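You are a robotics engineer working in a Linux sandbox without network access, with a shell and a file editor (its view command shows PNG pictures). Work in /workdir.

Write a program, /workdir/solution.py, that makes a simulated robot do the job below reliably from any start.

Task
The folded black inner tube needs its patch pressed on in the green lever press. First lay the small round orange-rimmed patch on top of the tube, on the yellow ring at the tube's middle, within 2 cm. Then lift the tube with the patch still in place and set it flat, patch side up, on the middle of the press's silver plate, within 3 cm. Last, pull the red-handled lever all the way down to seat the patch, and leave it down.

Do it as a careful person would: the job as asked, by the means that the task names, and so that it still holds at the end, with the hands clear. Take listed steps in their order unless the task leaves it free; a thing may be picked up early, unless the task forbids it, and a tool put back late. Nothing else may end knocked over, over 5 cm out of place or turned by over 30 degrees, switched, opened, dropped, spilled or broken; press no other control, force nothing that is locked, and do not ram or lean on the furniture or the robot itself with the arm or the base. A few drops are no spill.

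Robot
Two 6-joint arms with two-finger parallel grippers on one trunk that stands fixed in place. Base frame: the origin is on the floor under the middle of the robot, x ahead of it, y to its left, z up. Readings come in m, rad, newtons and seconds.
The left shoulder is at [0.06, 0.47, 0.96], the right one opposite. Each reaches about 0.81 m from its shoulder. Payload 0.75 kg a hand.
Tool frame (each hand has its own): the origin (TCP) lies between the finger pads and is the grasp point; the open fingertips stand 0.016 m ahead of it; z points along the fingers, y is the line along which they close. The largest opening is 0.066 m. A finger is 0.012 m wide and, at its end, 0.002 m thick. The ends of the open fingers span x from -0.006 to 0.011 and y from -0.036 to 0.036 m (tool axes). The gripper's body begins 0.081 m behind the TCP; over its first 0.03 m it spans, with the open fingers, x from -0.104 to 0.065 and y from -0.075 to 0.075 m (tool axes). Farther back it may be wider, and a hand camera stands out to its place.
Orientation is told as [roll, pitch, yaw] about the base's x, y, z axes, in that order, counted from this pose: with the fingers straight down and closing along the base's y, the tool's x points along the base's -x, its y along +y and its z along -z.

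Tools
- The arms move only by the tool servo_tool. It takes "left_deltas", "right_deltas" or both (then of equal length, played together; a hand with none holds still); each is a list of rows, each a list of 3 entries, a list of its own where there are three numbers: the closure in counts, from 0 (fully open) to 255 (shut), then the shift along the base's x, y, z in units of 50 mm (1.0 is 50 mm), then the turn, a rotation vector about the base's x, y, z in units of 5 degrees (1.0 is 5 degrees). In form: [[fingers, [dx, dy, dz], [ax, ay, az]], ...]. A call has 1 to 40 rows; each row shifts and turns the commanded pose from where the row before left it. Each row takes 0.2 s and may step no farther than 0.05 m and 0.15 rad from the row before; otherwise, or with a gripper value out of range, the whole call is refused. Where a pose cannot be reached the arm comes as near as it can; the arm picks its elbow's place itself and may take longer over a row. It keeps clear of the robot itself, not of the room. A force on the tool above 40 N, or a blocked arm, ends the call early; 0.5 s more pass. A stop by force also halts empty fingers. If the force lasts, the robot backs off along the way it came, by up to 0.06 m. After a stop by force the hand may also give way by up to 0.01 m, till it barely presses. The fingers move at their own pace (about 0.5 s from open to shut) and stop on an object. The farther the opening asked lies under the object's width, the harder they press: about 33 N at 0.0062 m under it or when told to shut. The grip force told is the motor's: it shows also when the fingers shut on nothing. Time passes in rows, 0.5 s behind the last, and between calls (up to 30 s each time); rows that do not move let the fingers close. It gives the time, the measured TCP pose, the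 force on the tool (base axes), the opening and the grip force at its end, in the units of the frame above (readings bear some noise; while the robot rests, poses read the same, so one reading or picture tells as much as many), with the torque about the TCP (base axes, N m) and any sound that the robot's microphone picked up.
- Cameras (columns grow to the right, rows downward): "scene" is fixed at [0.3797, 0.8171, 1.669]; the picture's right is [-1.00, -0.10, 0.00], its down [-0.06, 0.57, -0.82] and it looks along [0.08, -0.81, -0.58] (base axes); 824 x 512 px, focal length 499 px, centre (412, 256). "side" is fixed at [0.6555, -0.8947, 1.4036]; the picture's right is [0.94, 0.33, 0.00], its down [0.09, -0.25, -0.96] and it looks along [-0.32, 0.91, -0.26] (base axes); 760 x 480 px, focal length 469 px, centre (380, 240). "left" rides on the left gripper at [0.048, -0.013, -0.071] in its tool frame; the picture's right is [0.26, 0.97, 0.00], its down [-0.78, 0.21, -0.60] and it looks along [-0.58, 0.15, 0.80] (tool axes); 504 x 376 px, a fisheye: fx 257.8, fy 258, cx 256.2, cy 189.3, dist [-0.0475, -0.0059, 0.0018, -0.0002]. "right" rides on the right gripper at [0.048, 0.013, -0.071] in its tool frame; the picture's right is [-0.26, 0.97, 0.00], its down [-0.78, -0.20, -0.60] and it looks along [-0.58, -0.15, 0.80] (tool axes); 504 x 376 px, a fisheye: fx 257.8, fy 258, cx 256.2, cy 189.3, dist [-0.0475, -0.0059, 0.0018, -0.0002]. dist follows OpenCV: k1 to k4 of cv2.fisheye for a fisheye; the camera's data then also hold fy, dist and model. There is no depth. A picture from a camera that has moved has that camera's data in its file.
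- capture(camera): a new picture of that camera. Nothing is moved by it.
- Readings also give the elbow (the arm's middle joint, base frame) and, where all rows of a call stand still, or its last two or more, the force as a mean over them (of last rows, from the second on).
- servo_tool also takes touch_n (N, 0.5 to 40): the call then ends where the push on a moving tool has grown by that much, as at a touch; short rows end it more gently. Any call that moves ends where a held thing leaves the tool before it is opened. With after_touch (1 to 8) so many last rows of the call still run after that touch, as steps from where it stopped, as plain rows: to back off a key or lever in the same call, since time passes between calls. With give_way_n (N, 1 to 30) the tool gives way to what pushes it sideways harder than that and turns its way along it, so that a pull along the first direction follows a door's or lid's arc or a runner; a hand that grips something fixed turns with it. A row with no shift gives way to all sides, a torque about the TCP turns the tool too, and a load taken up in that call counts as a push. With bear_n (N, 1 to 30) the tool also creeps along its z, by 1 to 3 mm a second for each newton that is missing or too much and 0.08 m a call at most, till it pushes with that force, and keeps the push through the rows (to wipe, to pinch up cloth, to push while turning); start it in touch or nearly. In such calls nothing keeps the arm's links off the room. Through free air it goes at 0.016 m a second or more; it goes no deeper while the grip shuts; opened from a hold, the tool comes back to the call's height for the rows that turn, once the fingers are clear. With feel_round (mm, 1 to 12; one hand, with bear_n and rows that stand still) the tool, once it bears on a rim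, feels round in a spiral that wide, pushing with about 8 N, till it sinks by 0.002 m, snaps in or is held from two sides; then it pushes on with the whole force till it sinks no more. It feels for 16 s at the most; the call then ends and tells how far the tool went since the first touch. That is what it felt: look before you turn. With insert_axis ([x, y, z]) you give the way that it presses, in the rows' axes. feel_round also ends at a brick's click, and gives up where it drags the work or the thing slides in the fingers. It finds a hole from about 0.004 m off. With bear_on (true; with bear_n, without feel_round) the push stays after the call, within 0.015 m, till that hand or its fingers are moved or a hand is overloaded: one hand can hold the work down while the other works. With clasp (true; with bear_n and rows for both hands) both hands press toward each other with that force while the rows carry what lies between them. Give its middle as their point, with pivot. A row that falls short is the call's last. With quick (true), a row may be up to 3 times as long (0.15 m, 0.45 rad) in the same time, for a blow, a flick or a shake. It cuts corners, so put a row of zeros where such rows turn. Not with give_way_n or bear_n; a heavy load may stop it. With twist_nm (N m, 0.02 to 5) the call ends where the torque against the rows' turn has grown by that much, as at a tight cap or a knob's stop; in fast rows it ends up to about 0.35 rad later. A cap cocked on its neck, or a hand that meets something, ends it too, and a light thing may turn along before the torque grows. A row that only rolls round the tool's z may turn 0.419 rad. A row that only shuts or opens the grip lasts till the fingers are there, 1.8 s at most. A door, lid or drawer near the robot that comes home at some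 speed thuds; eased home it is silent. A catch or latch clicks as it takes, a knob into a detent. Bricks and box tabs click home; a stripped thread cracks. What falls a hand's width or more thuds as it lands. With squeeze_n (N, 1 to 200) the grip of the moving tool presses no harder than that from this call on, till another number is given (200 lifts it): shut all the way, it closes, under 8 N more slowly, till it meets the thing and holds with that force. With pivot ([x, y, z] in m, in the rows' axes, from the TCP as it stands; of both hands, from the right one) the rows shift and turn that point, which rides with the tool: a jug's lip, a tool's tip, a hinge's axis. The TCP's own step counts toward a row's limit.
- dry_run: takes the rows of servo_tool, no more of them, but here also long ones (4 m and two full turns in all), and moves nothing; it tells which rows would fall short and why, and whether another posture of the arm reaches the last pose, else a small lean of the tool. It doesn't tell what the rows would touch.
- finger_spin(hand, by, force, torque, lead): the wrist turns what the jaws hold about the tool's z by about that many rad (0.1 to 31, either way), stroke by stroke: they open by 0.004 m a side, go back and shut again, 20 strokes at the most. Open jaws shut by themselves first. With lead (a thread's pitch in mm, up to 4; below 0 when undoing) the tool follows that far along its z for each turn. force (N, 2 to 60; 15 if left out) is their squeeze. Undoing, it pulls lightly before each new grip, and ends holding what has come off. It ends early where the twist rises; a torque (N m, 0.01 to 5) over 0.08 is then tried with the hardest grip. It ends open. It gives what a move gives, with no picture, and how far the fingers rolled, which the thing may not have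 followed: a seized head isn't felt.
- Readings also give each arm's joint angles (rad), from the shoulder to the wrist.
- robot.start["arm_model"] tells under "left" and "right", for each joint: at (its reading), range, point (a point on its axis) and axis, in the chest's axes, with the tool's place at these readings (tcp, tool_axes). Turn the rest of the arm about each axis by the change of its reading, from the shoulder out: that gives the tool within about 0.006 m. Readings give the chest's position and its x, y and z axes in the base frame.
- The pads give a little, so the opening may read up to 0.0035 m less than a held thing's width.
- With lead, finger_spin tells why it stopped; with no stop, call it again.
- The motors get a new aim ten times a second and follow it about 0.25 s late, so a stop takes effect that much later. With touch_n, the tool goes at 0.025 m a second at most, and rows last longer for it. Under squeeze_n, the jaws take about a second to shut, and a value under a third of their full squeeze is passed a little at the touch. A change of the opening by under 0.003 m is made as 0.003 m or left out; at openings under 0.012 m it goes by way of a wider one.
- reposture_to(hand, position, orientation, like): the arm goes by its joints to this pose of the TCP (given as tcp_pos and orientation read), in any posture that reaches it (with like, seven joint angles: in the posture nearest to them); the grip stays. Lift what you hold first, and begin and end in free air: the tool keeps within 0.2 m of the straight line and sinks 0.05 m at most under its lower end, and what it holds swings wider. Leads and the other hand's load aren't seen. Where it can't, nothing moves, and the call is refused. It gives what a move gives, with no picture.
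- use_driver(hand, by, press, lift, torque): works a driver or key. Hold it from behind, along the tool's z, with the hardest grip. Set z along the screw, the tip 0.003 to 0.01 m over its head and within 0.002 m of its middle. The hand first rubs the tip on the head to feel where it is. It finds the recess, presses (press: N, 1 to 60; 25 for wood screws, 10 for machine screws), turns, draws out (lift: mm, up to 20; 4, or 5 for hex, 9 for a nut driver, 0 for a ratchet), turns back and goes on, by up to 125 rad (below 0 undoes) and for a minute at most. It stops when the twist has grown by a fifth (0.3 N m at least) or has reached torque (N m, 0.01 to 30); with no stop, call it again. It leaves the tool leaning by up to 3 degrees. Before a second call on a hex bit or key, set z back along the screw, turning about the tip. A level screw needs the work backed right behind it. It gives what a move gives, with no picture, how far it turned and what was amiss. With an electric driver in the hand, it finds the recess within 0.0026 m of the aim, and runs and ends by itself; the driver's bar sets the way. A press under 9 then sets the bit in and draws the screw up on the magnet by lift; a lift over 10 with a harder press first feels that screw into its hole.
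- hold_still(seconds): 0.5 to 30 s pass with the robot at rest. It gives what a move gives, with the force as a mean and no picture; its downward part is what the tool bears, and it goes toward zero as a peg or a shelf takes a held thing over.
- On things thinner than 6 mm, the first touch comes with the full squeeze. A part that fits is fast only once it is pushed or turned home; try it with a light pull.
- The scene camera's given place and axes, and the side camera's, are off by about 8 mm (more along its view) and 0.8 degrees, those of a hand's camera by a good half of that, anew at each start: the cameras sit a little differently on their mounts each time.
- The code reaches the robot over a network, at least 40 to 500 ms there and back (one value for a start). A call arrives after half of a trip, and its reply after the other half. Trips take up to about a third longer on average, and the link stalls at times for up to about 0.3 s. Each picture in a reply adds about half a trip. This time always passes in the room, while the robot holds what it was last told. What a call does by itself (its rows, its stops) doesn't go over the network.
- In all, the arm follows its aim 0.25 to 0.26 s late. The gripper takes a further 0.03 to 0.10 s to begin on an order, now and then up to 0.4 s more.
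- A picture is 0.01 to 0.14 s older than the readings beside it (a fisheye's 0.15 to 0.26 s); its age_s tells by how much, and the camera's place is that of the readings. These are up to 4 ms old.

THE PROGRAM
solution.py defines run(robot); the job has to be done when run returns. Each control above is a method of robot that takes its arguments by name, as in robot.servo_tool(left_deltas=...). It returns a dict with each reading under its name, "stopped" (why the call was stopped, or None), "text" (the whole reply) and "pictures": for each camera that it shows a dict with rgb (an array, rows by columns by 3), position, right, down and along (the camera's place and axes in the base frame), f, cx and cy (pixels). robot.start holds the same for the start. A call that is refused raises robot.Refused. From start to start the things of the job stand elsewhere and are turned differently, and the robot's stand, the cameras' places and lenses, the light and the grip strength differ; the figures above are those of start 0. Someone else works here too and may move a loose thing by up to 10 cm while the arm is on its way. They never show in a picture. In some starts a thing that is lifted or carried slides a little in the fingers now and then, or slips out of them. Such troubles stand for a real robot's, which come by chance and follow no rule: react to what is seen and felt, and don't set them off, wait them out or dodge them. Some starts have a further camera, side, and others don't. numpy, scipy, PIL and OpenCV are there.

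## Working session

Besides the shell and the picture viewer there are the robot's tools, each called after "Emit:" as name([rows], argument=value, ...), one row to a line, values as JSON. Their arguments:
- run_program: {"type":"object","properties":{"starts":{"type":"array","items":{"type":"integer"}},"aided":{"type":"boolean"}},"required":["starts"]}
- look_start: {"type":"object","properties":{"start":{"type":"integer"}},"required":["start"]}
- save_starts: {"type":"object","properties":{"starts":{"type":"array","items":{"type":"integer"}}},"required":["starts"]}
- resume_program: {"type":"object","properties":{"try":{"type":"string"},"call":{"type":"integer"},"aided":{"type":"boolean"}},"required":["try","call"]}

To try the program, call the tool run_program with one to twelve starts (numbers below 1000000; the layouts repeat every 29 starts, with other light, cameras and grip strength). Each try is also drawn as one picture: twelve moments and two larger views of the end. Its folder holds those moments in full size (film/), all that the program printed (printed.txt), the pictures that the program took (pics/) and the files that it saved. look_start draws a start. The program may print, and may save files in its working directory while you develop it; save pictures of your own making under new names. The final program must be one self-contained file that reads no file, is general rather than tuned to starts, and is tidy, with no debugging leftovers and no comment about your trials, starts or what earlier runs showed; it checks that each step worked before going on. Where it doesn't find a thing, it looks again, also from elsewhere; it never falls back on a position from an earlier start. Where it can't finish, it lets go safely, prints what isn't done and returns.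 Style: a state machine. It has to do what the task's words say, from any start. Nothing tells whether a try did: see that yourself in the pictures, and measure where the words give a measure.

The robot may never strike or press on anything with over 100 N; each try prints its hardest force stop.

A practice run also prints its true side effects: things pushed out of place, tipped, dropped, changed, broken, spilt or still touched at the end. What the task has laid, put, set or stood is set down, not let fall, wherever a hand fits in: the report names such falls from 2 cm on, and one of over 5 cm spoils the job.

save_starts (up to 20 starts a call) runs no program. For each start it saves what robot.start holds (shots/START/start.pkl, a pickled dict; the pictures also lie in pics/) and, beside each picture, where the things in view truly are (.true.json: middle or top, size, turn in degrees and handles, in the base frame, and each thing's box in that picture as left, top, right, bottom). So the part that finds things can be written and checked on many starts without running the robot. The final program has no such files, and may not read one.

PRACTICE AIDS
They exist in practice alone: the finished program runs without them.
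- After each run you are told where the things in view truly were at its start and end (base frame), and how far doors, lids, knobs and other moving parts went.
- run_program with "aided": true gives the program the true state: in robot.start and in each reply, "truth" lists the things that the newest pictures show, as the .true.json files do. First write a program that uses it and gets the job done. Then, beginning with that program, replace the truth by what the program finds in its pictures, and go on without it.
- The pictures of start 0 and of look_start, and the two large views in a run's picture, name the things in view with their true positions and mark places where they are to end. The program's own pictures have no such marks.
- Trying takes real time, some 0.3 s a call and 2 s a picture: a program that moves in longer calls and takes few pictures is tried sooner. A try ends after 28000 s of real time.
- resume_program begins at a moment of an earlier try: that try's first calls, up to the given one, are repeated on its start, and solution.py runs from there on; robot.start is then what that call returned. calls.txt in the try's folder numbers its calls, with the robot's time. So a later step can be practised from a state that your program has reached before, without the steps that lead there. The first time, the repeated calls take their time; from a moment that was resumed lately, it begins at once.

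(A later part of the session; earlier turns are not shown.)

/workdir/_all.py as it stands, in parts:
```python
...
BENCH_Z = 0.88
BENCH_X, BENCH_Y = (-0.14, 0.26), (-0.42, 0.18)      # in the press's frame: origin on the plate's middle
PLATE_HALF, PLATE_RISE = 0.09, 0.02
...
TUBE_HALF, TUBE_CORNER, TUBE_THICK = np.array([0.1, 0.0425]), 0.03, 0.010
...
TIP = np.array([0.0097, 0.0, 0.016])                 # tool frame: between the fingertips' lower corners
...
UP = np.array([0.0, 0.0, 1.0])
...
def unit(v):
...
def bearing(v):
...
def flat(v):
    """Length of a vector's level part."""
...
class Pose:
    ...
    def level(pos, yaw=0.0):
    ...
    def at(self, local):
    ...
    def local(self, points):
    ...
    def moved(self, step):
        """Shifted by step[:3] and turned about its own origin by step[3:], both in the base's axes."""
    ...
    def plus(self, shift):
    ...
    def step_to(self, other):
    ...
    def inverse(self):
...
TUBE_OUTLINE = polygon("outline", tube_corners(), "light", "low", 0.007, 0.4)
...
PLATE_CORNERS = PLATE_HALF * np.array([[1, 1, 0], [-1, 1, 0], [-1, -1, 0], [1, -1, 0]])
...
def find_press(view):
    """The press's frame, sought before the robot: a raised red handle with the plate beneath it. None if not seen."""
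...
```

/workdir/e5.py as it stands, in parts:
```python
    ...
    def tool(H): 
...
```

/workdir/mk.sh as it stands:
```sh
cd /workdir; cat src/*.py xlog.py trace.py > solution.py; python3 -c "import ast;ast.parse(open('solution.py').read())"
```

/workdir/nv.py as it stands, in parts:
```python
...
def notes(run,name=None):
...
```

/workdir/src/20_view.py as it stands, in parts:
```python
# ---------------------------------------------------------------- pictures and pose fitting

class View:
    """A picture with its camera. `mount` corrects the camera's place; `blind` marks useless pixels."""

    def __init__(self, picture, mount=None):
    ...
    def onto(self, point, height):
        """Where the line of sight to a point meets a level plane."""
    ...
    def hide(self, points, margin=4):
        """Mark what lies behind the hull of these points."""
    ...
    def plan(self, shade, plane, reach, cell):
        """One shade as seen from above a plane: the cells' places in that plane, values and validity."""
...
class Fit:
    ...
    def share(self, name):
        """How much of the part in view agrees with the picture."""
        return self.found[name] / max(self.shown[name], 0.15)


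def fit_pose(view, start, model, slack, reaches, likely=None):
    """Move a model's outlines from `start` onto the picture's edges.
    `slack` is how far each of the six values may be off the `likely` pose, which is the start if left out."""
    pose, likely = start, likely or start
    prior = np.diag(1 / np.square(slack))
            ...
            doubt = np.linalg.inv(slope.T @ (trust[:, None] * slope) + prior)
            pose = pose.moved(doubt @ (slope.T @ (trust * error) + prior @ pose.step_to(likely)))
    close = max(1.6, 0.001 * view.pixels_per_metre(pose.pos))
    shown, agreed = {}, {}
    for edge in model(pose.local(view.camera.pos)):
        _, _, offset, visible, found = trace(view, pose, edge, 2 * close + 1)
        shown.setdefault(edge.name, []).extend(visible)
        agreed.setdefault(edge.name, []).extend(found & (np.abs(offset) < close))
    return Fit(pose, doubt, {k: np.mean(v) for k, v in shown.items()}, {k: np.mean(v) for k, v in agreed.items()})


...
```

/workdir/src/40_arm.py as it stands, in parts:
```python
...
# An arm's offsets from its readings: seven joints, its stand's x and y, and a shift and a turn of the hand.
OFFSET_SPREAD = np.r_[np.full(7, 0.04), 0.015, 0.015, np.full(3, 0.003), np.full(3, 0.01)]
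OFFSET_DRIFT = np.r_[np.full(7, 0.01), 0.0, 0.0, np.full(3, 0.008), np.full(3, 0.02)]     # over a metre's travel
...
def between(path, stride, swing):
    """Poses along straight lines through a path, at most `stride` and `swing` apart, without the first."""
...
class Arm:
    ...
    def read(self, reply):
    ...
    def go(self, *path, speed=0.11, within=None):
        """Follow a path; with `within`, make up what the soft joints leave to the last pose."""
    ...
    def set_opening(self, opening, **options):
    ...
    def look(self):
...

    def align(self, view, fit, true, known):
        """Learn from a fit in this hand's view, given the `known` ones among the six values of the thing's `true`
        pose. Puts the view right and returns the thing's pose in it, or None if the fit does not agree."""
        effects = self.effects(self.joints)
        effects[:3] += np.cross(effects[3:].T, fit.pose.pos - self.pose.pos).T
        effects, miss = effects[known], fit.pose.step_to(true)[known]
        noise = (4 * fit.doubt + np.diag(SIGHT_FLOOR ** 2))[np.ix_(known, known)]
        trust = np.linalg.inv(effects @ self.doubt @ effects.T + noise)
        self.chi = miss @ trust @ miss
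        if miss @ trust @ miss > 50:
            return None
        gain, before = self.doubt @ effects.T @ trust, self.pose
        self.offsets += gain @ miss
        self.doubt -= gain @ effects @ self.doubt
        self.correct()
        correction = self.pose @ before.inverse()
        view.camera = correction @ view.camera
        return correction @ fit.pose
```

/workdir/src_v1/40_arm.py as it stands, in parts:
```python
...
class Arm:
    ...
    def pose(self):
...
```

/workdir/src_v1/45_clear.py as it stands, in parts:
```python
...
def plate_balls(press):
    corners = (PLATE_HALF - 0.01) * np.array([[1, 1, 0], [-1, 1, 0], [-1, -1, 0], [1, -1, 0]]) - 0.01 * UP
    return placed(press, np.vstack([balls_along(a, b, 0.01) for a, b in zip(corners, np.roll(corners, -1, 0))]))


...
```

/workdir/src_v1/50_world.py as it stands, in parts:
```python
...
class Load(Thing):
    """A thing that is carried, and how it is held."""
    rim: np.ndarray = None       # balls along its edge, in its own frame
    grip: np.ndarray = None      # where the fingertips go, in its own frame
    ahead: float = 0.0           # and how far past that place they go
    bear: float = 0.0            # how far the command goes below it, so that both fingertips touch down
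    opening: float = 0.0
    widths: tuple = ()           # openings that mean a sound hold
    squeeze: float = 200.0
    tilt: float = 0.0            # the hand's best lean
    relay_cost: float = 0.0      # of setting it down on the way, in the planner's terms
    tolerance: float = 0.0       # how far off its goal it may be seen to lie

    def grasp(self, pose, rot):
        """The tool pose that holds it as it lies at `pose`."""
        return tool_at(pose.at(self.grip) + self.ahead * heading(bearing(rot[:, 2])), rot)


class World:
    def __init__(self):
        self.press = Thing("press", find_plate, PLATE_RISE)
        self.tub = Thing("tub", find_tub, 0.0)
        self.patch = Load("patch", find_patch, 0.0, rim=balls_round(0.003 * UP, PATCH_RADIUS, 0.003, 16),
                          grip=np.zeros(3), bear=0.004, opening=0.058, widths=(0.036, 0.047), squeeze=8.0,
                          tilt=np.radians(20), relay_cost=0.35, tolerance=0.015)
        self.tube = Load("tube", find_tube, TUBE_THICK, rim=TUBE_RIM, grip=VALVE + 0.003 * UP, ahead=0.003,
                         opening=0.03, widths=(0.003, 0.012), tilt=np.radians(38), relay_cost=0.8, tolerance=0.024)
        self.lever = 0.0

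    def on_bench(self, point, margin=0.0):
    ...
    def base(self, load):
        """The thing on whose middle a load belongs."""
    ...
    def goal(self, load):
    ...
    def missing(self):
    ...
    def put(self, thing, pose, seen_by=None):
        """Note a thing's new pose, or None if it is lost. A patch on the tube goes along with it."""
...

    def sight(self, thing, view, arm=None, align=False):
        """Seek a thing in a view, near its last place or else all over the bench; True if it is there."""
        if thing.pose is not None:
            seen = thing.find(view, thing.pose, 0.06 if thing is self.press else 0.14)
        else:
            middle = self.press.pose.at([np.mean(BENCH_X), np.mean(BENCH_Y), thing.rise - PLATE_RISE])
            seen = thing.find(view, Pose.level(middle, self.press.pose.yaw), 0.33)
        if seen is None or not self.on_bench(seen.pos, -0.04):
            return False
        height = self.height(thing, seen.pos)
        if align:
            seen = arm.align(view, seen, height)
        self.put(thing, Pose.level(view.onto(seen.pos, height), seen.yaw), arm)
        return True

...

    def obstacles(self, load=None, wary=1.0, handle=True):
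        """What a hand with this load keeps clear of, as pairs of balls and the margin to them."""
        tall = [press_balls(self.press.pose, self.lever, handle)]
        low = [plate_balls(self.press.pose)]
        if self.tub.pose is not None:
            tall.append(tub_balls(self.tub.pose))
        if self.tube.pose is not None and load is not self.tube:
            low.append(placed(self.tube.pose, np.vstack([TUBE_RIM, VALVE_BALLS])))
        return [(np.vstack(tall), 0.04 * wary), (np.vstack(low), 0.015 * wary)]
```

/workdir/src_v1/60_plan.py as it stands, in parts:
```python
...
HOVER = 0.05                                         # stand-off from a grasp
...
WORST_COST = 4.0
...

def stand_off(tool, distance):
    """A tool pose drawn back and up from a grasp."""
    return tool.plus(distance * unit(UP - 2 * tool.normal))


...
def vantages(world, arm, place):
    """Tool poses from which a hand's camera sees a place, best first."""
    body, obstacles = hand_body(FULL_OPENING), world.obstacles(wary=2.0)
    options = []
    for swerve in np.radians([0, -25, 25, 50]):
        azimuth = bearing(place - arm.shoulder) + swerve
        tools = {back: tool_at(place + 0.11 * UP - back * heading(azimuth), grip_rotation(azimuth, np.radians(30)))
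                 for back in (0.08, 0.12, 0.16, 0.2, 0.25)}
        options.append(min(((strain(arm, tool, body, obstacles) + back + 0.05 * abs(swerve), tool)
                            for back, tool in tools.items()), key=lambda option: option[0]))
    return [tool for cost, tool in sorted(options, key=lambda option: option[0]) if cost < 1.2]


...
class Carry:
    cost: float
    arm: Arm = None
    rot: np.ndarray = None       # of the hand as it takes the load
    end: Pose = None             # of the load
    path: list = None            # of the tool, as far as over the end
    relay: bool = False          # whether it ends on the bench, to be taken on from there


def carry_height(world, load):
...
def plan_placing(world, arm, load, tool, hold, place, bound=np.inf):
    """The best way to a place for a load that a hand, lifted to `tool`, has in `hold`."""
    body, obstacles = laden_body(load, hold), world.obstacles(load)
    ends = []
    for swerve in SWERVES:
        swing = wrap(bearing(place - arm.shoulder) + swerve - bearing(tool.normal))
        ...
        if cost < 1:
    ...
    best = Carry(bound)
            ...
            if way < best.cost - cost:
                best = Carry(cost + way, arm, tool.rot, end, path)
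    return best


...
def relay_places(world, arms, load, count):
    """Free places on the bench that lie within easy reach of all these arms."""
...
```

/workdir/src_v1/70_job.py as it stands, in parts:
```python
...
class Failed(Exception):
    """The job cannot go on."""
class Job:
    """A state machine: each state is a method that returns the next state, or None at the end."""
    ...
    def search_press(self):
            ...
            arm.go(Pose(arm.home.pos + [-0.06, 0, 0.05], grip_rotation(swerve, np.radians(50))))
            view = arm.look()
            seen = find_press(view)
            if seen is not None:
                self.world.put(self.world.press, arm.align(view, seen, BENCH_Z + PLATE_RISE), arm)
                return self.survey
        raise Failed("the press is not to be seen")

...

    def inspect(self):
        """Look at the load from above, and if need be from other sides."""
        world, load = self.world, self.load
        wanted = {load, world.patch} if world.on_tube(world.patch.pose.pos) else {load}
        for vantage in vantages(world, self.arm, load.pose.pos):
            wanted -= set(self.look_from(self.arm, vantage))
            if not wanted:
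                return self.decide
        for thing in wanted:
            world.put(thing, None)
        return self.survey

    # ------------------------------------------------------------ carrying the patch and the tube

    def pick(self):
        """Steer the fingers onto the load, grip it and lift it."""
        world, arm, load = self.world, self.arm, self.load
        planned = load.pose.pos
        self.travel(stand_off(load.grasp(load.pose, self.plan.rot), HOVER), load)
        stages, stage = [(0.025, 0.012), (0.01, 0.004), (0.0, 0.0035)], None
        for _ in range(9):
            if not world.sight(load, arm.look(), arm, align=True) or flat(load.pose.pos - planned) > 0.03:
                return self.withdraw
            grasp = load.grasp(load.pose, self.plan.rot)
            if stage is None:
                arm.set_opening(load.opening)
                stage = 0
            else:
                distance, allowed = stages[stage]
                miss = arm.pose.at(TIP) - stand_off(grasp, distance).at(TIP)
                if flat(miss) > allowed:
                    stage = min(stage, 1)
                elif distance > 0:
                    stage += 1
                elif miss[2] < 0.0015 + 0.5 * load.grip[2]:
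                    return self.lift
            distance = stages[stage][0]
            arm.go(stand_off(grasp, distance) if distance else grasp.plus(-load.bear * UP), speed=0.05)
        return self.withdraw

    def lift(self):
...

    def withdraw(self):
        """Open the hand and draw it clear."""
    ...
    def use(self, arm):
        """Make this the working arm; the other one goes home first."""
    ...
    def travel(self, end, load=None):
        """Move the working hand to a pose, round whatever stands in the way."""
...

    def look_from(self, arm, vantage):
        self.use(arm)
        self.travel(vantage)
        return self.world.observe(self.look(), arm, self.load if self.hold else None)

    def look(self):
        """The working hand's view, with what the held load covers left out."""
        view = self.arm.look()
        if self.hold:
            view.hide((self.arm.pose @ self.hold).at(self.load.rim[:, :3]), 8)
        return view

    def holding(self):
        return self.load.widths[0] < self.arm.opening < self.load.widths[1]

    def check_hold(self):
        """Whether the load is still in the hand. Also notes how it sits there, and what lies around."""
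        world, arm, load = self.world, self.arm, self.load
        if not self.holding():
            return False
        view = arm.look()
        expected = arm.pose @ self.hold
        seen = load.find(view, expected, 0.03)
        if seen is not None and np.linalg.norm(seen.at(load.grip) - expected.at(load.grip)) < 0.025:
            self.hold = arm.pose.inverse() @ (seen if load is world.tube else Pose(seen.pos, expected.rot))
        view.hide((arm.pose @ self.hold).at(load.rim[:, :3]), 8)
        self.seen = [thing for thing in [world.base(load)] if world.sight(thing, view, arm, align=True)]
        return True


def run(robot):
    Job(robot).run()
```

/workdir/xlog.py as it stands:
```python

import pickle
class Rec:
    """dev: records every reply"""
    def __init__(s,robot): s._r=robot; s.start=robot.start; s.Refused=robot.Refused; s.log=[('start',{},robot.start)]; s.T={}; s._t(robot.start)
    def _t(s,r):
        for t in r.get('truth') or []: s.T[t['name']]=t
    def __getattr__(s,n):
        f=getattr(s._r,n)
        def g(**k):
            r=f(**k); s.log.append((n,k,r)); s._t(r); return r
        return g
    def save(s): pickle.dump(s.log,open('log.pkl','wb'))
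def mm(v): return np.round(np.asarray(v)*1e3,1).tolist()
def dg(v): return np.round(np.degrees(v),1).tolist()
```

```bash
cd /workdir && python3 - <<'E'
p='src/20_view.py'; s=open(p).read()
s=s.replace('''        return self.found[name] / max(self.shown[name], 0.15)
''','''        return self.found[name] / max(self.shown[name], 0.15)

    def drawn_toward(self, likely, slack):
        """The pose that best agrees with both the picture and a `likely` pose, which may be off by `slack`."""
        gain = self.doubt @ np.linalg.inv(self.doubt + np.diag(np.square(slack)))
        return self.pose.moved(gain @ self.pose.step_to(likely))
''')
s=s.replace("return Fit(pose, doubt, {k: np.mean(v) for k, v in shown.items()}, {k: np.mean(v) for k, v in agreed.items()})",
"shown, agreed = ({name: np.mean(flags) for name, flags in part.items()} for part in (shown, agreed))\n    return Fit(pose, EDGE_BIAS ** 2 * doubt, shown, agreed)")
s=s.replace('''# ---------------------------------------------------------------- pictures and pose fitting
''','''# ---------------------------------------------------------------- pictures and pose fitting

EDGE_BIAS = 4.0      # px that a fit counts for each point's error, since the points of an edge err together

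''')
open(p,'w').write(s)
p='src/40_arm.py'; s=open(p).read()
s=s.replace("def align(self, view, fit, true, known):","def align(self, view, fit, true, known, limit=np.inf):")
s=s.replace("or None if the fit does not agree.","or None if the misfit is over `limit`.")
s=s.replace("(4 * fit.doubt +","(fit.doubt +").replace("if miss @ trust @ miss > 50:","if miss @ trust @ miss > limit:")
open(p,'w').write(s)
p='src/45_clear.py'; s=open(p).read()
s=s.replace('''    corners = (PLATE_HALF - 0.01) * np.array([[1, 1, 0], [-1, 1, 0], [-1, -1, 0], [1, -1, 0]]) - 0.01 * UP
''','''    corners = PLATE_CORNERS * (1 - 0.01 / PLATE_HALF) - 0.01 * UP
''')
open(p,'w').write(s)

p='src/50_world.py'; s=open(p).read()
s=s.replace("widths=(0.036, 0.047)","widths=(0.039, 0.047)")
a=s.index('    def sight('); b=s.index('    def obstacles')
s=s[:a]+'''    def sight(self, thing, view, arm=None):
        """Seek a thing in a view, near its last place or else all over the bench; True if it is there.
        A hand that sees the fixed press, or anything that lies level, learns its own pose by it."""
        if thing.pose is not None:
            fit = thing.find(view, thing.pose, 0.06 if thing is self.press else 0.14)
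        else:
            middle = self.press.pose.at([np.mean(BENCH_X), np.mean(BENCH_Y), thing.rise - PLATE_RISE])
            fit = thing.find(view, Pose.level(middle, self.press.pose.yaw), 0.33)
        if fit is None or not self.on_bench(fit.pose.pos, -0.04):
            return False
        if thing is self.press:
            arm.align(view, fit, thing.pose, known=[0, 1, 2, 3, 4, 5])
            thing.seen_by = arm
            return True
        seen, height = fit.pose, self.height(thing, fit.pose.pos)
        if arm is not None:
            seen = arm.align(view, fit, Pose.level([*seen.pos[:2], height], seen.yaw), known=[2, 3, 4], limit=25)
        lies_askew = seen is None
        self.put(thing, fit.pose if lies_askew else Pose.level(view.onto(seen.pos, height), seen.yaw), arm)
        return True

    def observe(self, view, arm, held=None):
        """Note all that a hand's view shows."""
        for thing in (self.press, self.tube, self.patch, self.tub):
            if thing is not held:
                self.sight(thing, view, arm)

'''+s[b:]
s=s.replace('''class World:
''','''class World:
    """Places are told in the frame in which the press was first found, to which each hand aligns itself."""

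''')
open(p,'w').write(s)

p='src/60_plan.py'; s=open(p).read()
s=s.replace("for back in (0.08, 0.12, 0.16, 0.2, 0.25)}","for back in (0.08, 0.12, 0.16, 0.2, 0.25, 0.32, 0.4)}")
s=s.replace("path: list = None            # of the tool, as far as over the end","path: list = None            # of the load, as far as over the end")
s=s.replace("best = Carry(cost + way, arm, tool.rot, end, path)","best = Carry(cost + way, arm, tool.rot, end, [pose @ hold for pose in path])")
open(p,'w').write(s)

p='src/70_job.py'; s=open(p).read()
s=s.replace('''            view = arm.look()
            seen = find_press(view)
            if seen is not None:
                self.world.put(self.world.press, arm.align(view, seen, BENCH_Z + PLATE_RISE), arm)
                return self.survey
''','''            seen = find_press(arm.look())
            if seen is not None:
                self.world.press.pose = Pose.level([*seen.pos[:2], BENCH_Z + PLATE_RISE], seen.yaw)
                return self.survey
''')
a=s.index('    def inspect('); b=s.index('    def withdraw(')
s=s[:a]+'''    def inspect(self):
        """Have the working hand look at the press, at the load and at the other loose thing."""
        world = self.world
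        self.look_at(world.press)
        self.load.seen_by = None
        for thing in (self.load, world.tube, world.patch):
            if not self.look_at(thing):
                world.put(thing, None)
                return self.survey
        return self.decide

    # ------------------------------------------------------------ carrying the patch and the tube

    def pick(self):
        """Steer the fingers onto the load, with a new look at every step."""
        world, arm, load = self.world, self.arm, self.load
        planned = load.pose.pos
        self.travel(stand_off(load.grasp(load.pose, self.plan.rot), HOVER), load)
        arm.set_opening(load.opening)
        for _ in range(10):
            if not world.sight(load, arm.look(), arm) or flat(load.pose.pos - planned) > 0.03:
                break
            grasp = load.grasp(load.pose, self.plan.rot)
            miss = arm.pose.at(TIP) - grasp.at(TIP)
            higher_tip = miss[2] + abs(arm.pose.rot[2, 1]) * arm.opening / 2
            if flat(miss) < 0.0035 and higher_tip < load.play:
                return self.lift
            off_line = flat(miss - miss[2] * way_out(grasp) / way_out(grasp)[2])
            if miss[2] > 0.028 or off_line > 0.012:
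                arm.go(stand_off(grasp, 0.025), speed=0.05)
            elif miss[2] > 0.014 or off_line > 0.005:
                arm.go(stand_off(grasp, 0.01), speed=0.05)
            else:
                arm.go(grasp.plus(-load.bear * UP), speed=0.04)
        return self.withdraw

    def lift(self):
        """Close the fingers and raise the load."""
        arm, load = self.arm, self.load
        arm.set_opening(max(load.widths[0] - 0.007, 0.0), squeeze_n=load.squeeze)
        if not self.holding():
            return self.withdraw
        self.hold = arm.pose.inverse() @ load.pose
        arm.go(self.carrying_pose(), speed=0.04, within=0.005)
        return self.carry

    def carry(self):
        """Bring the held load over its goal, or over a place from which another grasp takes it on."""
        world, arm, load = self.world, self.arm, self.load
        if not self.check_hold():
            return self.withdraw
        start = self.carrying_pose()
        leg = plan_placing(world, arm, load, start, self.hold, self.destination(), WORST_COST)
        if leg.arm is None:
            places = relay_places(world, self.arms, load, 20) + relay_places(world, [arm], load, 5)
            legs = (plan_placing(world, arm, load, start, self.hold, place, WORST_COST) for place in places)
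            leg = next((replace(leg, relay=True) for leg in legs if leg.arm), None)
            if leg is None:
                raise Failed(f"there is no place within reach for the {load.name}")
        self.plan = replace(leg, relay=leg.relay or self.plan.relay)
        poses = between([start @ self.hold, *leg.path], 0.015, 0.1)
        for stage in np.array_split(poses, np.ceil(len(poses) / 5)):
            arm.go(*(pose @ self.hold.inverse() for pose in stage), speed=0.06)
            if not self.check_hold():
                return self.withdraw
            if flat(self.destination() - leg.end.pos) > 0.03:
                return self.carry
        return self.set_down

    def set_down(self):
        """Lower the load, steering by what it is to lie on, until it rests there."""
        world, arm, load = self.world, self.arm, self.load
        for allowed in (0.004, 0.005, 0.006, 0.008, 0.012, 0.02, 0.03):
            if not self.plan.relay and world.base(load) is world.tube and world.tube.seen_by is None:
                world.put(world.tube, None)
                return self.survey
            place = Pose(self.destination(), self.plan.end.rot)
            miss = (arm.pose @ self.hold).pos - place.pos
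            if flat(miss) > 0.03:
                return self.carry
            if flat(miss) < allowed and miss[2] < 0.003:
                break
            height = -0.003 if flat(miss) < allowed else 0.009
            arm.go(place.plus(height * UP) @ self.hold.inverse(), speed=0.03)
            if not self.check_hold():
                break
        return self.withdraw

'''+s[b:]
a=s.index('    def look_from(')
s=s[:a]+'''    def look_from(self, arm, vantage):
        self.use(arm)
        self.travel(vantage)
        self.world.observe(self.without_load(arm.look()), arm, self.load if self.hold else None)

    def look_at(self, thing):
        """See a thing with the working hand, from other sides if need be, unless it has already; True if it has."""
        for vantage in vantages(self.world, self.arm, thing.pose.pos):
            if thing.seen_by is not self.arm:
                self.look_from(self.arm, vantage)
        return thing.seen_by is self.arm

    def without_load(self, view):
        """A hand's view with what a held tube covers left out."""
        if self.hold and self.load is self.world.tube:
            outline = TUBE_OUTLINE.points
            view.hide((self.arm.pose @ self.hold).at(np.vstack([outline, outline - TUBE_THICK * UP])), 8)
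        return view

    def holding(self):
        return self.load.widths[0] < self.arm.opening < self.load.widths[1]

    def carrying_pose(self):
        """The tool pose that holds the load level over its present place, at the height for carrying."""
        held = self.arm.pose @ self.hold
        return Pose.level([*held.pos[:2], carry_height(self.world, self.load)], held.yaw) @ self.hold.inverse()

    def destination(self):
        return self.plan.end.pos if self.plan.relay else self.world.goal(self.load)

    def check_hold(self):
        """Whether the load is still in the hand. Also notes if it has slid there, and where it is to go."""
        world, arm, load = self.world, self.arm, self.load
        if not self.holding():
            return False
        view = arm.look()
        expected = arm.pose @ self.hold
        fit = load.find(view, expected, 0.03)
        if fit is not None:
            seen, rim = fit.drawn_toward(expected, [0.002] * 3 + [0.02] * 3), load.rim[:, :3]
            slid = np.linalg.norm(seen.at(rim) - expected.at(rim), axis=1).max()
            self.slid=slid
            if slid > 0.004 and np.linalg.norm(seen.at(load.grip) - expected.at(load.grip)) < 0.025:
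                self.hold = arm.pose.inverse() @ seen
        world.base(load).seen_by = None
        world.sight(world.base(load), self.without_load(view), arm)
        return True


def run(robot):
    Job(robot).run()
'''
open(p,'w').write(s)

p='src/60_plan.py'; s=open(p).read()
s=s.replace('''def stand_off(tool, distance):
    """A tool pose drawn back and up from a grasp."""
    return tool.plus(distance * unit(UP - 2 * tool.normal))
''','''def way_out(tool):
    """The direction, back and up, in which a hand leaves a grasp."""
    return unit(UP - 2 * tool.normal)


def stand_off(tool, distance):
    return tool.plus(distance * way_out(tool))
''')
open(p,'w').write(s)
p='src/50_world.py'; s=open(p).read()
s=s.replace('''    opening: float = 0.0
''','''    play: float = 0.0            # how far above it a fingertip may be on closing
    opening: float = 0.0
''')
s=s.replace("bear=0.004, opening","bear=0.004, play=0.001, opening").replace("ahead=0.003,\n","ahead=0.003, play=0.004,\n")
open(p,'w').write(s)
E
cat > trace.py <<'E'

# ---- dev only
import time as _time
_run=run
def run(robot):
    rec=Rec(robot); job=Job(rec); rec.notes=[]
    N={'patch':'tube patch','tube':'folded inner tube','press':'vulcaniser plate'}
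    def tnow():
        for n,k,r in reversed(rec.log):
            if 't' in r: return r['t']
    def say(*a): print('%3d %5.1f'%(len(rec.log)-1,tnow()),*a,file=OUT); 
    OUT=open('trace.txt','w'); brief=[]
    def wrapstate(name):
        f=getattr(Job,name)
        def g(self):
            x=''
            if name in('pick','carry') and self.plan: x='%s %s tilt %d az %d cost %.2f %s'%(self.load.name,self.arm.side,round(np.degrees(np.arccos(-self.plan.rot[2,2]))),np.degrees(bearing(self.plan.rot[:,2])),self.plan.cost,'RELAY' if self.plan.relay else '')
            if name=='withdraw': x='w %.1f'%(self.arm.opening*1e3)
            if name=='release_lever': x='angle %.1f down %s'%(np.degrees(self.world.lever),self.lever_down)
            if name not in ('decide',):
                say(name.upper(),x)
                brief.append(name+('(%s %s %d%s)'%(self.load.name,self.arm.side[0],round(np.degrees(np.arccos(-self.plan.rot[2,2]))),' R'*self.plan.relay) if name=='pick' else '(%.0f)'%(self.arm.opening*1e3) if name=='withdraw' else '(%.0f)'%np.degrees(self.world.lever) if name=='release_lever' else ''))
            try: return f(self)
            except Stopped as e: say('  STOPPED',str(e)[:90]); brief.append('STOP'); raise
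        g.__name__=name; setattr(Job,name,g)
    for n in 'survey search_press search_bench decide inspect pick lift carry set_down withdraw recover grip_lever pull_lever release_lever check_lever'.split(): wrapstate(n)
    _s=World.sight
    def sight(self,thing,view,arm=None):
        guess=thing.pose; cam=view.camera; ok=_s(self,thing,view,arm)
        rec.notes.append((len(rec.log)-1,thing.name,ok,guess and (guess.pos,guess.rot),(cam.pos,cam.rot),(view.camera.pos,view.camera.rot),ok and (thing.pose.pos,thing.pose.rot),np.packbits(view.blind>0)))
        if thing.name=='tub':
            if ok and guess and flat(guess.pos-thing.pose.pos)>.025: say('   tub moved',mm(thing.pose.pos-guess.pos))
            return ok
        x=''
        if ok:
            t=rec.T.get(N.get(thing.name)); pl=rec.T.get(N['press'])
            if t and pl and thing is not self.press: x='err %s'%mm(self.press.pose.local(thing.pose.pos)[:2]-np.array(t['centre'])[:2]+pl['top'][:2])
            if arm:
                x+=' chi %.0f cam %s'%(arm.chi,np.round((view.camera.pos-cam.pos)*1e3).tolist())
                if thing.pose.tilt>1e-3: x+=' ASKEW %.1f'%np.degrees(thing.pose.tilt)
                if thing is job.load and flat(arm.pose.pos-thing.pose.at(thing.grip))<.07:
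                    F=Pose.level(thing.pose.at(thing.grip),bearing(arm.pose.normal)); x+=' tip %s roll %.1f'%(mm(F.local(arm.pose.at(TIP))),np.degrees(arm.pose.rot[2,1]))
        if job.hold and arm:
            h=arm.pose@job.hold; x+=' held-goal %s tilt %.1f slid %.1f'%(mm(h.pos-job.destination()) if thing.pose else '',np.degrees(h.tilt),1e3*getattr(job,'slid',-1)); job.slid=-.001
            t=rec.T.get(N[job.load.name])
            if t: x+=' z %.3f true %s %s'%(h.pos[2]-job.load.rise,t['foot_top_z'][0],t['tilt'])
        say('   saw' if ok else '   no',thing.name,x)
        return ok
    World.sight=sight
    try: job.run()
    finally:
        w=job.world; print(' '.join(brief))
        if not w.missing(): print('t %.0f believed misses'%tnow(),mm(flat(w.patch.pose.pos-w.goal(w.patch))),mm(flat(w.tube.pose.pos-w.goal(w.tube))),'mounts',[a.mount is not None for a in job.arms])
        OUT.close(); rec.save(); pickle.dump(rec.notes,open('notes.pkl','wb'))
E
sed -i 's/tu=find_tube(\(.*\)); pa=find_patch(\(.*\))$/tu=find_tube(\1); pa=find_patch(\2); tu=tu and tu.pose; pa=pa and pa.pose/' t_scene.py; sh mk.sh && python3 t_scene.py
```

```text
  BAD scene 2 patch [  0. -29.] [ -4. -15.] 0
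scene miss {'press': [], 'tube': [2, 6], 'patch': [35]} time 0.49
   press median [15.5  0.   0.4] max [35.6  0.   1.9]
   tube median [15.2  2.3  0.3] max [32.4  8.4  1.7]
   patch median [12.9  4.5  0. ] max [29.5 15.1  0. ]
  BAD side 16 patch [ 8. -3.] [-15.   6.] 0
side miss {'press': [14, 39], 'tube': [10, 14, 15, 39], 'patch': [1, 9, 14, 39]} time 0.59
   press median [14.6  0.   0.4] max [44.7  0.   1.4]
   tube median [12.9  3.5  0.2] max [42.5 11.4  1.6]
   patch median [11.   5.4  0. ] max [37.8 15.9  0. ]
```

```bash
cd /workdir && sed -i 's/np.full(7, 0.04), 0.015, 0.015,/np.full(7, 0.04), 0.02, 0.02,/' src/40_arm.py && sh mk.sh
```

```text
(no output)
```

Emit:
run_program(starts=[0], aided=true)

```text
start 0: the program ran to its end; ended at 494 s after 366 calls; force stops 1, the hardest at 60 N; side effects: vulcaniser arm was not taken as far as it goes; picture: runs/010_start0/film.png
truly, at the start (base frame, m): tube patch middle [0.642, -0.149, 0.881], turned 62.0 degrees; folded inner tube middle [0.548, 0.008, 0.897], turned 90.0 degrees; vulcaniser plate top [0.59, 0.25, 0.9], turned -90.0 degrees; tube vulcaniser clamp lever middle [0.659, 0.25, 1.116], turned to 0.0 degrees (shut 0.0, open 40.0); tube vulcaniser switch middle [0.436, 0.37, 0.83], turned to 0.0 degrees (shut 0.0, open 90.0)
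truly, at the end (base frame, m): tube patch middle [0.548, 0.229, 0.909], turned 136.0 degrees; folded inner tube middle [0.544, 0.223, 0.917], turned 136.0 degrees; vulcaniser plate top [0.59, 0.25, 0.9], turned -90.0 degrees; tube vulcaniser clamp lever middle [0.659, 0.25, 1.116], turned to 0.0 degrees (shut 0.0, open 40.0); tube vulcaniser switch middle [0.436, 0.37, 0.83], turned to 0.0 degrees (shut 0.0, open 90.0)
truly, parts that move: tube vulcaniser clamp lever turns from 0 (shut) to 40 (open) degrees: 0 at the start, 0 to 0 on the way, 0 at the end; tube vulcaniser switch turns from 0 (shut) to 90 (open) degrees: 0 at the start, 0 to 0 on the way, 0 at the end
Not finished (too many attempts at 'decide'): the tube is not on the plate, the lever is not down.
survey inspect pick(patch r 44) lift withdraw(48) inspect pick(patch r 38) lift carry set_down withdraw(42) inspect inspect pick(tube l 50) lift carry set_down withdraw(6) inspect pick(tube l 50) lift carry STOP recover withdraw(0) inspect pick(tube l 50) withdraw(30) inspect pick(tube l 50) withdraw(30) inspect pick(tube l 50) withdraw(30) inspect pick(tube l 50) withdraw(30) inspect pick(tube l 50) withdraw(30) inspect pick(tube l 50) withdraw(30) inspect pick(tube l 50) withdraw(30) inspect pick(tube l 50) withdraw(30) inspect pick(tube l 50) withdraw(30) inspect pick(tube l 50) withdraw(30) inspect pick(tube l 50) withdraw(30) inspect pick(tube l 50) withdraw(30) inspect pick(tube l 50) withdraw(30) inspect pick(tube l 50) withdraw(30) inspect pick(tube l 50) withdraw(30) inspect pick(tube l 50) STOP recover inspect pick(tube l 50) withdraw(30) inspect pick(tube l 50) withdraw(30) inspect
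t 494 believed misses 7.6 54.3 mounts [True, True]
```

```bash
cd /workdir && head -190 runs/010_start0/trace.txt
```

```text
  0   0.0 SURVEY 
  1   0.0    saw tube err [1.6, 1.9]
  1   0.0    saw patch err [3.6, -1.1]
  1   0.0 INSPECT 
  3   7.0    saw press  chi 2 cam [16.0, 13.0, -6.0]
  3   7.0    saw tube err [0.2, -0.2] chi 1 cam [-3.0, -4.0, 7.0]
  3   7.0    saw patch err [3.1, -0.8] chi 3 cam [1.0, -1.0, -1.0]
  3   7.0    tub moved [-76.0, -4.4, 0.0]
  5  11.2    no press 
  5  11.2    saw tube err [-2.8, -1.1] chi 0 cam [-0.0, -0.0, 1.0]
  5  11.2    saw patch err [-4.0, -2.8] chi 3 cam [0.0, 0.0, -3.0]
  5  11.2    tub moved [99.8, 32.5, 0.0]
  5  11.2 PICK patch right tilt 44 az 29 cost 0.10 
  8  14.9    saw patch err [-5.9, -5.0] chi 0 cam [-0.0, -0.0, -2.0] tip [-23.3, -2.3, 36.7] roll -0.4
 10  16.6    saw patch err [-5.1, -5.6] chi 0 cam [0.0, -1.0, 0.0] tip [-17.3, -0.7, 11.9] roll -0.2
 12  18.3    saw patch err [-4.9, -6.4] chi 0 cam [0.0, -0.0, 0.0] tip [-6.0, 0.4, 6.2] roll -0.2
 14  20.0    saw patch err [-3.5, -6.7] chi 0 cam [0.0, -0.0, 0.0] tip [1.3, 4.2, -1.3] roll 0.2
 16  21.5    saw patch err [-3.3, -7.2] chi 0 cam [-0.0, -0.0, -0.0] tip [3.8, 1.8, -1.1] roll -0.0
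 18  23.1    saw patch err [-3.8, -7.3] chi 0 cam [0.0, -0.0, 0.0] tip [3.7, 1.2, -1.4] roll 0.6
 20  24.5    saw patch err [-3.4, -7.5] chi 0 cam [0.0, -0.0, -0.0] tip [2.1, 1.0, -1.3] roll 0.4
 20  24.5 LIFT 
 21  30.6 WITHDRAW w 48.1
 25  36.4 INSPECT 
 27  38.1    no press 
 27  38.1    saw tube err [-6.6, -3.9] chi 1 cam [-0.0, -1.0, 3.0]
 27  38.1    saw patch err [-5.9, -4.9] chi 1 cam [1.0, -0.0, -2.0]
 27  38.1    tub moved [-35.9, -24.2, 0.0]
 27  38.1 PICK patch right tilt 38 az 28 cost 0.07 
 30  41.9    saw patch err [-5.4, -7.7] chi 0 cam [-0.0, -0.0, -1.0] tip [-24.6, 0.1, 49.0] roll 0.0
 32  43.8    saw patch err [-4.6, -8.1] chi 0 cam [-0.0, 0.0, 1.0] tip [-10.5, 2.3, 21.4] roll 0.0
 34  45.5    saw patch err [-3.7, -8.2] chi 0 cam [0.0, -0.0, -0.0] tip [-6.6, 2.6, 1.2] roll 0.1
 36  47.0    saw patch err [-3.1, -8.9] chi 0 cam [-0.0, -0.0, -0.0] tip [-4.1, 1.7, 5.3] roll -0.2
 38  48.7    saw patch err [-2.9, -8.7] chi 0 cam [0.0, -0.0, 0.0] tip [-1.5, -0.4, -1.2] roll -0.0
 38  48.7 LIFT 
 41  54.4 CARRY patch right tilt 38 az 28 cost 0.07 
 42  54.4    no tube  held-goal [100.5, -160.7, 18.6] tilt 0.1 slid 3.0 z 0.909 true 0.908 1
 44  57.9    saw tube err [-2.0, -7.8] chi 1 cam [0.0, 0.0, 2.0] held-goal [60.8, -96.5, 24.0] tilt 1.0 slid 2.7 z 0.914 true 0.91 2
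 46  61.4    saw tube err [-0.2, -5.6] chi 0 cam [0.0, 0.0, 1.0] held-goal [18.0, -38.8, 26.3] tilt 1.1 slid 2.7 z 0.916 true 0.912 2
 48  63.9    saw tube err [1.9, -4.9] chi 0 cam [-0.0, 0.0, 0.0] held-goal [-9.6, 0.9, 17.4] tilt 0.1 slid 2.8 z 0.907 true 0.903 1
 48  63.9 SET_DOWN 
 50  65.9    saw tube err [2.2, -5.1] chi 0 cam [0.0, 0.0, -0.0] held-goal [-2.0, 0.7, 9.0] tilt 0.2 slid 2.7 z 0.899 true 0.895 0
 52  68.0    saw tube err [2.3, -5.2] chi 0 cam [0.0, 0.0, 0.0] held-goal [2.8, 1.8, 2.5] tilt 0.8 slid 3.3 z 0.893 true 0.888 1
 52  68.0 WITHDRAW w 41.8
 55  72.8 INSPECT 
 57  74.9    saw press  chi 0 cam [-2.0, 0.0, -0.0]
 57  74.9    saw tube err [-1.8, -2.8] chi 0 cam [-1.0, -1.0, 1.0]
 57  74.9    saw patch err [0.4, -0.6] chi 2 cam [2.0, 2.0, -1.0]
 58  84.0 INSPECT 
 60  87.4    saw press  chi 3 cam [9.0, 14.0, -0.0]
 60  87.4    saw tube err [1.9, -1.5] chi 0 cam [0.0, 0.0, -0.0]
 60  87.4    no patch 
 62  92.3    saw press  chi 0 cam [1.0, -1.0, 1.0]
 62  92.3    saw tube err [-0.3, -0.3] chi 0 cam [-1.0, -0.0, -0.0] tip [-24.2, -59.3, 95.7] roll 0.2
 62  92.3    saw patch err [1.0, -0.0] chi 1 cam [1.0, -0.0, -0.0]
 62  92.3    tub moved [32.1, -19.8, 0.0]
 62  92.3 PICK tube left tilt 50 az -52 cost 0.40 
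 65  99.3    saw tube err [5.3, 0.3] chi 0 cam [0.0, 0.0, 0.0] tip [-27.2, -4.9, 36.9] roll -0.4
 67 101.4    saw tube err [5.5, 0.0] chi 0 cam [-0.0, 0.0, -1.0] tip [-13.6, 2.7, 13.4] roll -0.1
 69 103.2    saw tube err [5.6, 0.4] chi 0 cam [-0.0, -0.0, 0.0] tip [-3.8, -2.1, 2.0] roll -0.1
 71 104.9    saw tube err [5.1, 1.1] chi 0 cam [-0.0, 0.0, -1.0] tip [1.7, -1.2, 8.2] roll 0.0
 73 106.8    saw tube err [5.2, 1.7] chi 0 cam [0.0, -0.0, 0.0] tip [1.5, -1.1, -2.1] roll -0.3
 73 106.8 LIFT 
 76 111.6 CARRY tube left tilt 50 az -52 cost 0.40 
 77 111.6    no press  held-goal [-34.5, -241.0, 15.5] tilt 0.5 slid -1.0 z 0.916 true 0.881 14
 79 115.3    saw press  chi 0 cam [0.0, -3.0, -1.0] held-goal [-44.8, -188.9, 28.4] tilt 1.6 slid -1.0 z 0.928 true 0.896 13
 81 118.0    saw press  chi 0 cam [1.0, 0.0, 1.0] held-goal [-39.4, -112.0, 27.5] tilt 1.3 slid -1.0 z 0.927 true 0.897 12
 83 120.7    saw press  chi 0 cam [-1.0, -1.0, 1.0] held-goal [-31.4, -40.4, 27.5] tilt 1.5 slid -1.0 z 0.928 true 0.898 12
 85 123.2    saw press  chi 1 cam [-1.0, 1.0, -1.0] held-goal [-2.1, -4.6, 17.9] tilt 0.6 slid -1.0 z 0.918 true 0.899 10
 85 123.2 SET_DOWN 
 87 125.2    saw press  chi 2 cam [-0.0, 1.0, -1.0] held-goal [1.8, 0.6, 14.5] tilt 1.4 slid -1.0 z 0.915 true 0.899 9
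 89 127.3    no press  held-goal [0.9, 0.3, -1.4] tilt 0.0 slid -1.0 z 0.899 true 0.9 0
 89 127.3 WITHDRAW w 5.9
 92 132.1 INSPECT 
 94 134.9    saw press  chi 0 cam [0.0, 1.0, 1.0]
 94 134.9    saw tube err [-0.7, 0.6] chi 1 cam [-1.0, 1.0, 1.0]
 94 134.9    saw patch err [-0.2, -0.0] chi 2 cam [1.0, -0.0, -0.0]
 96 137.8    saw press  chi 1 cam [-0.0, -1.0, 2.0]
 96 137.8    saw tube err [-0.6, 0.2] chi 1 cam [-0.0, -0.0, 0.0]
 96 137.8    saw patch err [0.2, -0.7] chi 2 cam [0.0, -0.0, -0.0]
 96 137.8 PICK tube left tilt 50 az -8 cost 0.29 
 99 142.4    saw tube err [4.3, -0.7] chi 0 cam [0.0, -0.0, 0.0] tip [-29.0, 0.1, 38.3] roll 0.2
101 144.5    saw tube err [5.3, -1.0] chi 0 cam [0.0, -0.0, -0.0] tip [-15.1, -0.4, 15.1] roll 0.6
103 146.4    saw tube err [4.2, -0.4] chi 0 cam [0.0, 0.0, -0.0] tip [-1.2, -1.2, 5.5] roll 0.4
105 148.1    saw tube err [2.2, 1.1] chi 0 cam [0.0, 0.0, -1.0] tip [7.7, 0.5, -2.1] roll -0.1
107 149.8    saw tube err [3.0, -0.0] chi 0 cam [0.0, -0.0, -0.0] tip [5.7, 1.2, -0.8] roll -0.1
107 149.8 LIFT 
110 154.3 CARRY tube left tilt 50 az -8 cost 0.29 
111 154.3    saw press  chi 1 cam [0.0, -0.0, -1.0] held-goal [-15.7, -35.9, 15.7] tilt 0.4 slid -1.0 z 0.916 true 0.899 6
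112 157.6   STOPPED stopped in row 6 (left hand): the held thing left the tool; the commanded pose is now the 
112 157.6 RECOVER 
112 157.6 WITHDRAW w 0.0
115 161.3 INSPECT 
117 163.7    saw press  chi 0 cam [0.0, -0.0, 1.0]
117 163.7    saw tube err [-1.2, 0.0] chi 1 cam [-1.0, 0.0, 1.0] tip [-33.0, -12.5, 109.0] roll -0.9
117 163.7    saw patch err [-0.6, -0.1] chi 2 cam [0.0, -0.0, -1.0]
117 163.7 PICK tube left tilt 50 az -53 cost 0.23 
120 169.3    saw tube err [2.6, -4.8] chi 0 cam [0.0, -0.0, 1.0] tip [-30.9, -0.8, 41.3] roll -1.4
122 171.3    saw tube err [1.9, -3.9] chi 0 cam [0.0, 0.0, -1.0] tip [-13.4, -1.1, 13.3] roll -0.9
124 173.2    saw tube err [2.7, -4.6] chi 0 cam [-0.0, 0.0, -0.0] tip [-4.9, -0.5, 2.4] roll -0.5
126 174.8    saw tube err [2.4, -3.7] chi 0 cam [-0.0, 0.0, -0.0] tip [-2.0, 0.0, 6.0] roll -0.1
128 176.5    no tube 
128 176.5 WITHDRAW w 30.0
131 181.0 INSPECT 
133 183.1    saw press  chi 0 cam [1.0, -0.0, 0.0]
133 183.1    saw tube err [-1.4, -0.1] chi 1 cam [-1.0, 0.0, 1.0] tip [-41.6, -24.7, 102.5] roll 0.3
133 183.1    saw patch err [-0.3, -0.3] chi 3 cam [1.0, 0.0, -1.0]
133 183.1 PICK tube left tilt 50 az -53 cost 0.23 
136 188.7    saw tube err [3.7, -4.4] chi 0 cam [0.0, -0.0, 1.0] tip [-26.5, -0.5, 44.5] roll -0.1
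138 190.7    saw tube err [2.8, -3.0] chi 0 cam [0.0, 0.0, -1.0] tip [-12.9, -2.5, 14.2] roll -0.9
140 192.6    saw tube err [3.5, -3.7] chi 0 cam [-0.0, 0.0, -0.0] tip [-3.8, -0.3, 5.1] roll -0.1
142 194.3    no tube 
142 194.3 WITHDRAW w 30.0
145 199.1 INSPECT 
147 201.3    saw press  chi 0 cam [0.0, -0.0, 0.0]
147 201.3    saw tube err [-1.2, -0.1] chi 1 cam [-1.0, 0.0, 1.0] tip [-40.2, -25.7, 99.3] roll 0.5
147 201.3    saw patch err [-0.2, -0.1] chi 2 cam [0.0, -0.0, -1.0]
147 201.3 PICK tube left tilt 50 az -53 cost 0.23 
150 206.8    saw tube err [3.9, -3.8] chi 0 cam [0.0, -0.0, 1.0] tip [-28.4, -0.7, 44.8] roll -0.3
152 208.9    saw tube err [3.3, -2.0] chi 0 cam [0.0, 0.0, -1.0] tip [-14.1, -2.5, 14.0] roll -0.9
154 210.9    saw tube err [3.9, -3.2] chi 0 cam [0.0, -0.0, 1.0] tip [-3.7, 0.4, 8.6] roll 0.3
156 212.7    no tube 
156 212.7 WITHDRAW w 30.0
159 217.1 INSPECT 
161 219.3    saw press  chi 0 cam [0.0, -1.0, 0.0]
161 219.3    saw tube err [-1.3, -0.1] chi 1 cam [-1.0, 0.0, 1.0] tip [-41.2, -22.5, 102.7] roll 0.7
161 219.3    saw patch err [-0.3, -0.3] chi 2 cam [1.0, 0.0, -1.0]
161 219.3 PICK tube left tilt 50 az -53 cost 0.23 
164 224.8    saw tube err [4.1, -3.6] chi 0 cam [0.0, -0.0, 0.0] tip [-28.2, -0.3, 46.0] roll 0.0
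166 227.0    saw tube err [3.6, -2.4] chi 0 cam [0.0, 0.0, -1.0] tip [-14.3, -1.8, 15.9] roll -0.7
168 228.8    saw tube err [4.7, -3.5] chi 0 cam [-0.0, 0.0, -0.0] tip [-3.4, -1.8, 7.0] roll -0.0
170 230.6    no tube 
170 230.6 WITHDRAW w 30.0
173 235.0 INSPECT 
175 237.4    saw press  chi 0 cam [0.0, 0.0, 0.0]
175 237.4    saw tube err [-1.2, -0.1] chi 1 cam [-1.0, 0.0, 1.0] tip [-40.0, -20.8, 102.1] roll 0.8
175 237.4    saw patch err [-0.4, -0.3] chi 2 cam [1.0, -0.0, -1.0]
175 237.4 PICK tube left tilt 50 az -53 cost 0.23 
178 243.0    saw tube err [5.0, -2.7] chi 0 cam [0.0, -0.0, 0.0] tip [-30.7, -5.3, 43.0] roll -0.5
180 245.2    saw tube err [4.1, -2.0] chi 0 cam [0.0, 0.0, -1.0] tip [-12.9, -0.7, 14.8] roll -0.5
182 247.0    no tube 
182 247.0 WITHDRAW w 30.0
185 251.5 INSPECT 
187 253.8    saw press  chi 0 cam [0.0, -0.0, 0.0]
187 253.8    saw tube err [-1.3, -0.2] chi 1 cam [-1.0, 0.0, 1.0] tip [-40.0, -21.5, 101.4] roll 1.0
187 253.8    saw patch err [-0.3, -0.4] chi 2 cam [0.0, -0.0, -1.0]
187 253.8 PICK tube left tilt 50 az -53 cost 0.23 
190 259.6    saw tube err [4.7, -2.6] chi 0 cam [-0.0, -0.0, 0.0] tip [-28.4, -2.9, 43.2] roll -0.7
192 261.6    saw tube err [4.1, -1.7] chi 0 cam [0.0, 0.0, -1.0] tip [-13.7, -2.0, 13.8] roll -0.5
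194 263.4    saw tube err [3.2, -1.1] chi 0 cam [0.0, -0.0, 0.0] tip [-1.1, 0.7, 7.2] roll -0.1
196 265.2    no tube 
196 265.2 WITHDRAW w 30.0
199 269.9 INSPECT 
201 272.1    saw press  chi 0 cam [1.0, -0.0, 0.0]
201 272.1    saw tube err [-1.5, -0.2] chi 1 cam [-1.0, 0.0, 1.0] tip [-42.4, -21.8, 103.8] roll 0.3
201 272.1    saw patch err [-0.5, -0.5] chi 3 cam [1.0, 0.0, -1.0]
201 272.1 PICK tube left tilt 50 az -53 cost 0.23 
204 277.5    saw tube err [5.8, -2.8] chi 0 cam [-0.0, -0.0, 0.0] tip [-31.1, -6.1, 44.6] roll -0.8
206 279.8    saw tube err [4.8, -1.2] chi 0 cam [0.0, 0.0, -1.0] tip [-12.4, -1.0, 16.6] roll -0.7
208 281.6    no tube 
208 281.6 WITHDRAW w 30.0
211 286.1 INSPECT 
213 288.5    saw press  chi 0 cam [1.0, 0.0, 1.0]
213 288.5    saw tube err [-1.2, -0.1] chi 1 cam [-1.0, 0.0, 1.0] tip [-39.9, -22.3, 104.0] roll 1.0
213 288.5    saw patch err [-0.5, -0.1] chi 2 cam [0.0, 0.0, -1.0]
213 288.5 PICK tube left tilt 50 az -53 cost 0.23 
216 294.4    saw tube err [6.1, -1.8] chi 0 cam [-0.0, -0.0, 0.0] tip [-29.4, -3.4, 41.5] roll -0.4
218 296.4    saw tube err [5.6, -1.5] chi 0 cam [0.0, 0.0, -0.0] tip [-13.5, -2.2, 11.7] roll -1.2
220 298.3    no tube 
220 298.3 WITHDRAW w 30.0
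223 302.8 INSPECT 
225 305.2    saw press  chi 0 cam [0.0, -0.0, 0.0]
225 305.2    saw tube err [-1.1, -0.1] chi 1 cam [-1.0, 0.0, 1.0] tip [-39.0, -20.0, 106.9] roll 0.6
225 305.2    saw patch err [-0.1, 0.0] chi 2 cam [1.0, 0.0, -1.0]
225 305.2 PICK tube left tilt 50 az -53 cost 0.23 
228 310.5    saw tube err [6.9, -1.5] chi 0 cam [0.0, -0.0, 0.0] tip [-31.2, -8.4, 43.5] roll -1.3
230 312.7    saw tube err [5.9, -0.6] chi 0 cam [0.0, 0.0, -1.0] tip [-13.3, -0.1, 16.1] roll -0.2
232 314.6    saw tube err [4.9, -0.2] chi 0 cam [0.0, 0.0, -0.0] tip [-1.5, 0.6, 6.7] roll 0.0
234 316.4    no tube 
234 316.4 WITHDRAW w 30.0
237 321.2 INSPECT 
239 323.6    saw press  chi 0 cam [1.0, -0.0, 0.0]
239 323.6    saw tube err [-1.2, -0.0] chi 1 cam [-1.0, 0.0, 1.0] tip [-41.1, -20.0, 102.0] roll 0.9
239 323.6    saw patch err [-0.5, -0.2] chi 2 cam [0.0, 0.0, -1.0]
239 323.6 PICK tube left tilt 50 az -53 cost 0.23 
242 328.9    saw tube err [7.0, -1.3] chi 0 cam [-0.0, -0.0, 0.0] tip [-27.7, -5.3, 43.9] roll -0.1
244 330.9    saw tube err [5.6, -0.3] chi 0 cam [0.0, 0.0, -0.0] tip [-14.2, 0.6, 16.5] roll -0.9
246 332.8    saw tube err [6.2, -0.5] chi 0 cam [-0.0, 0.0, 0.0] tip [-3.8, -1.9, 7.0] roll -0.2
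248 334.6    no tube 
248 334.6 WITHDRAW w 30.0
251 339.1 INSPECT 
```

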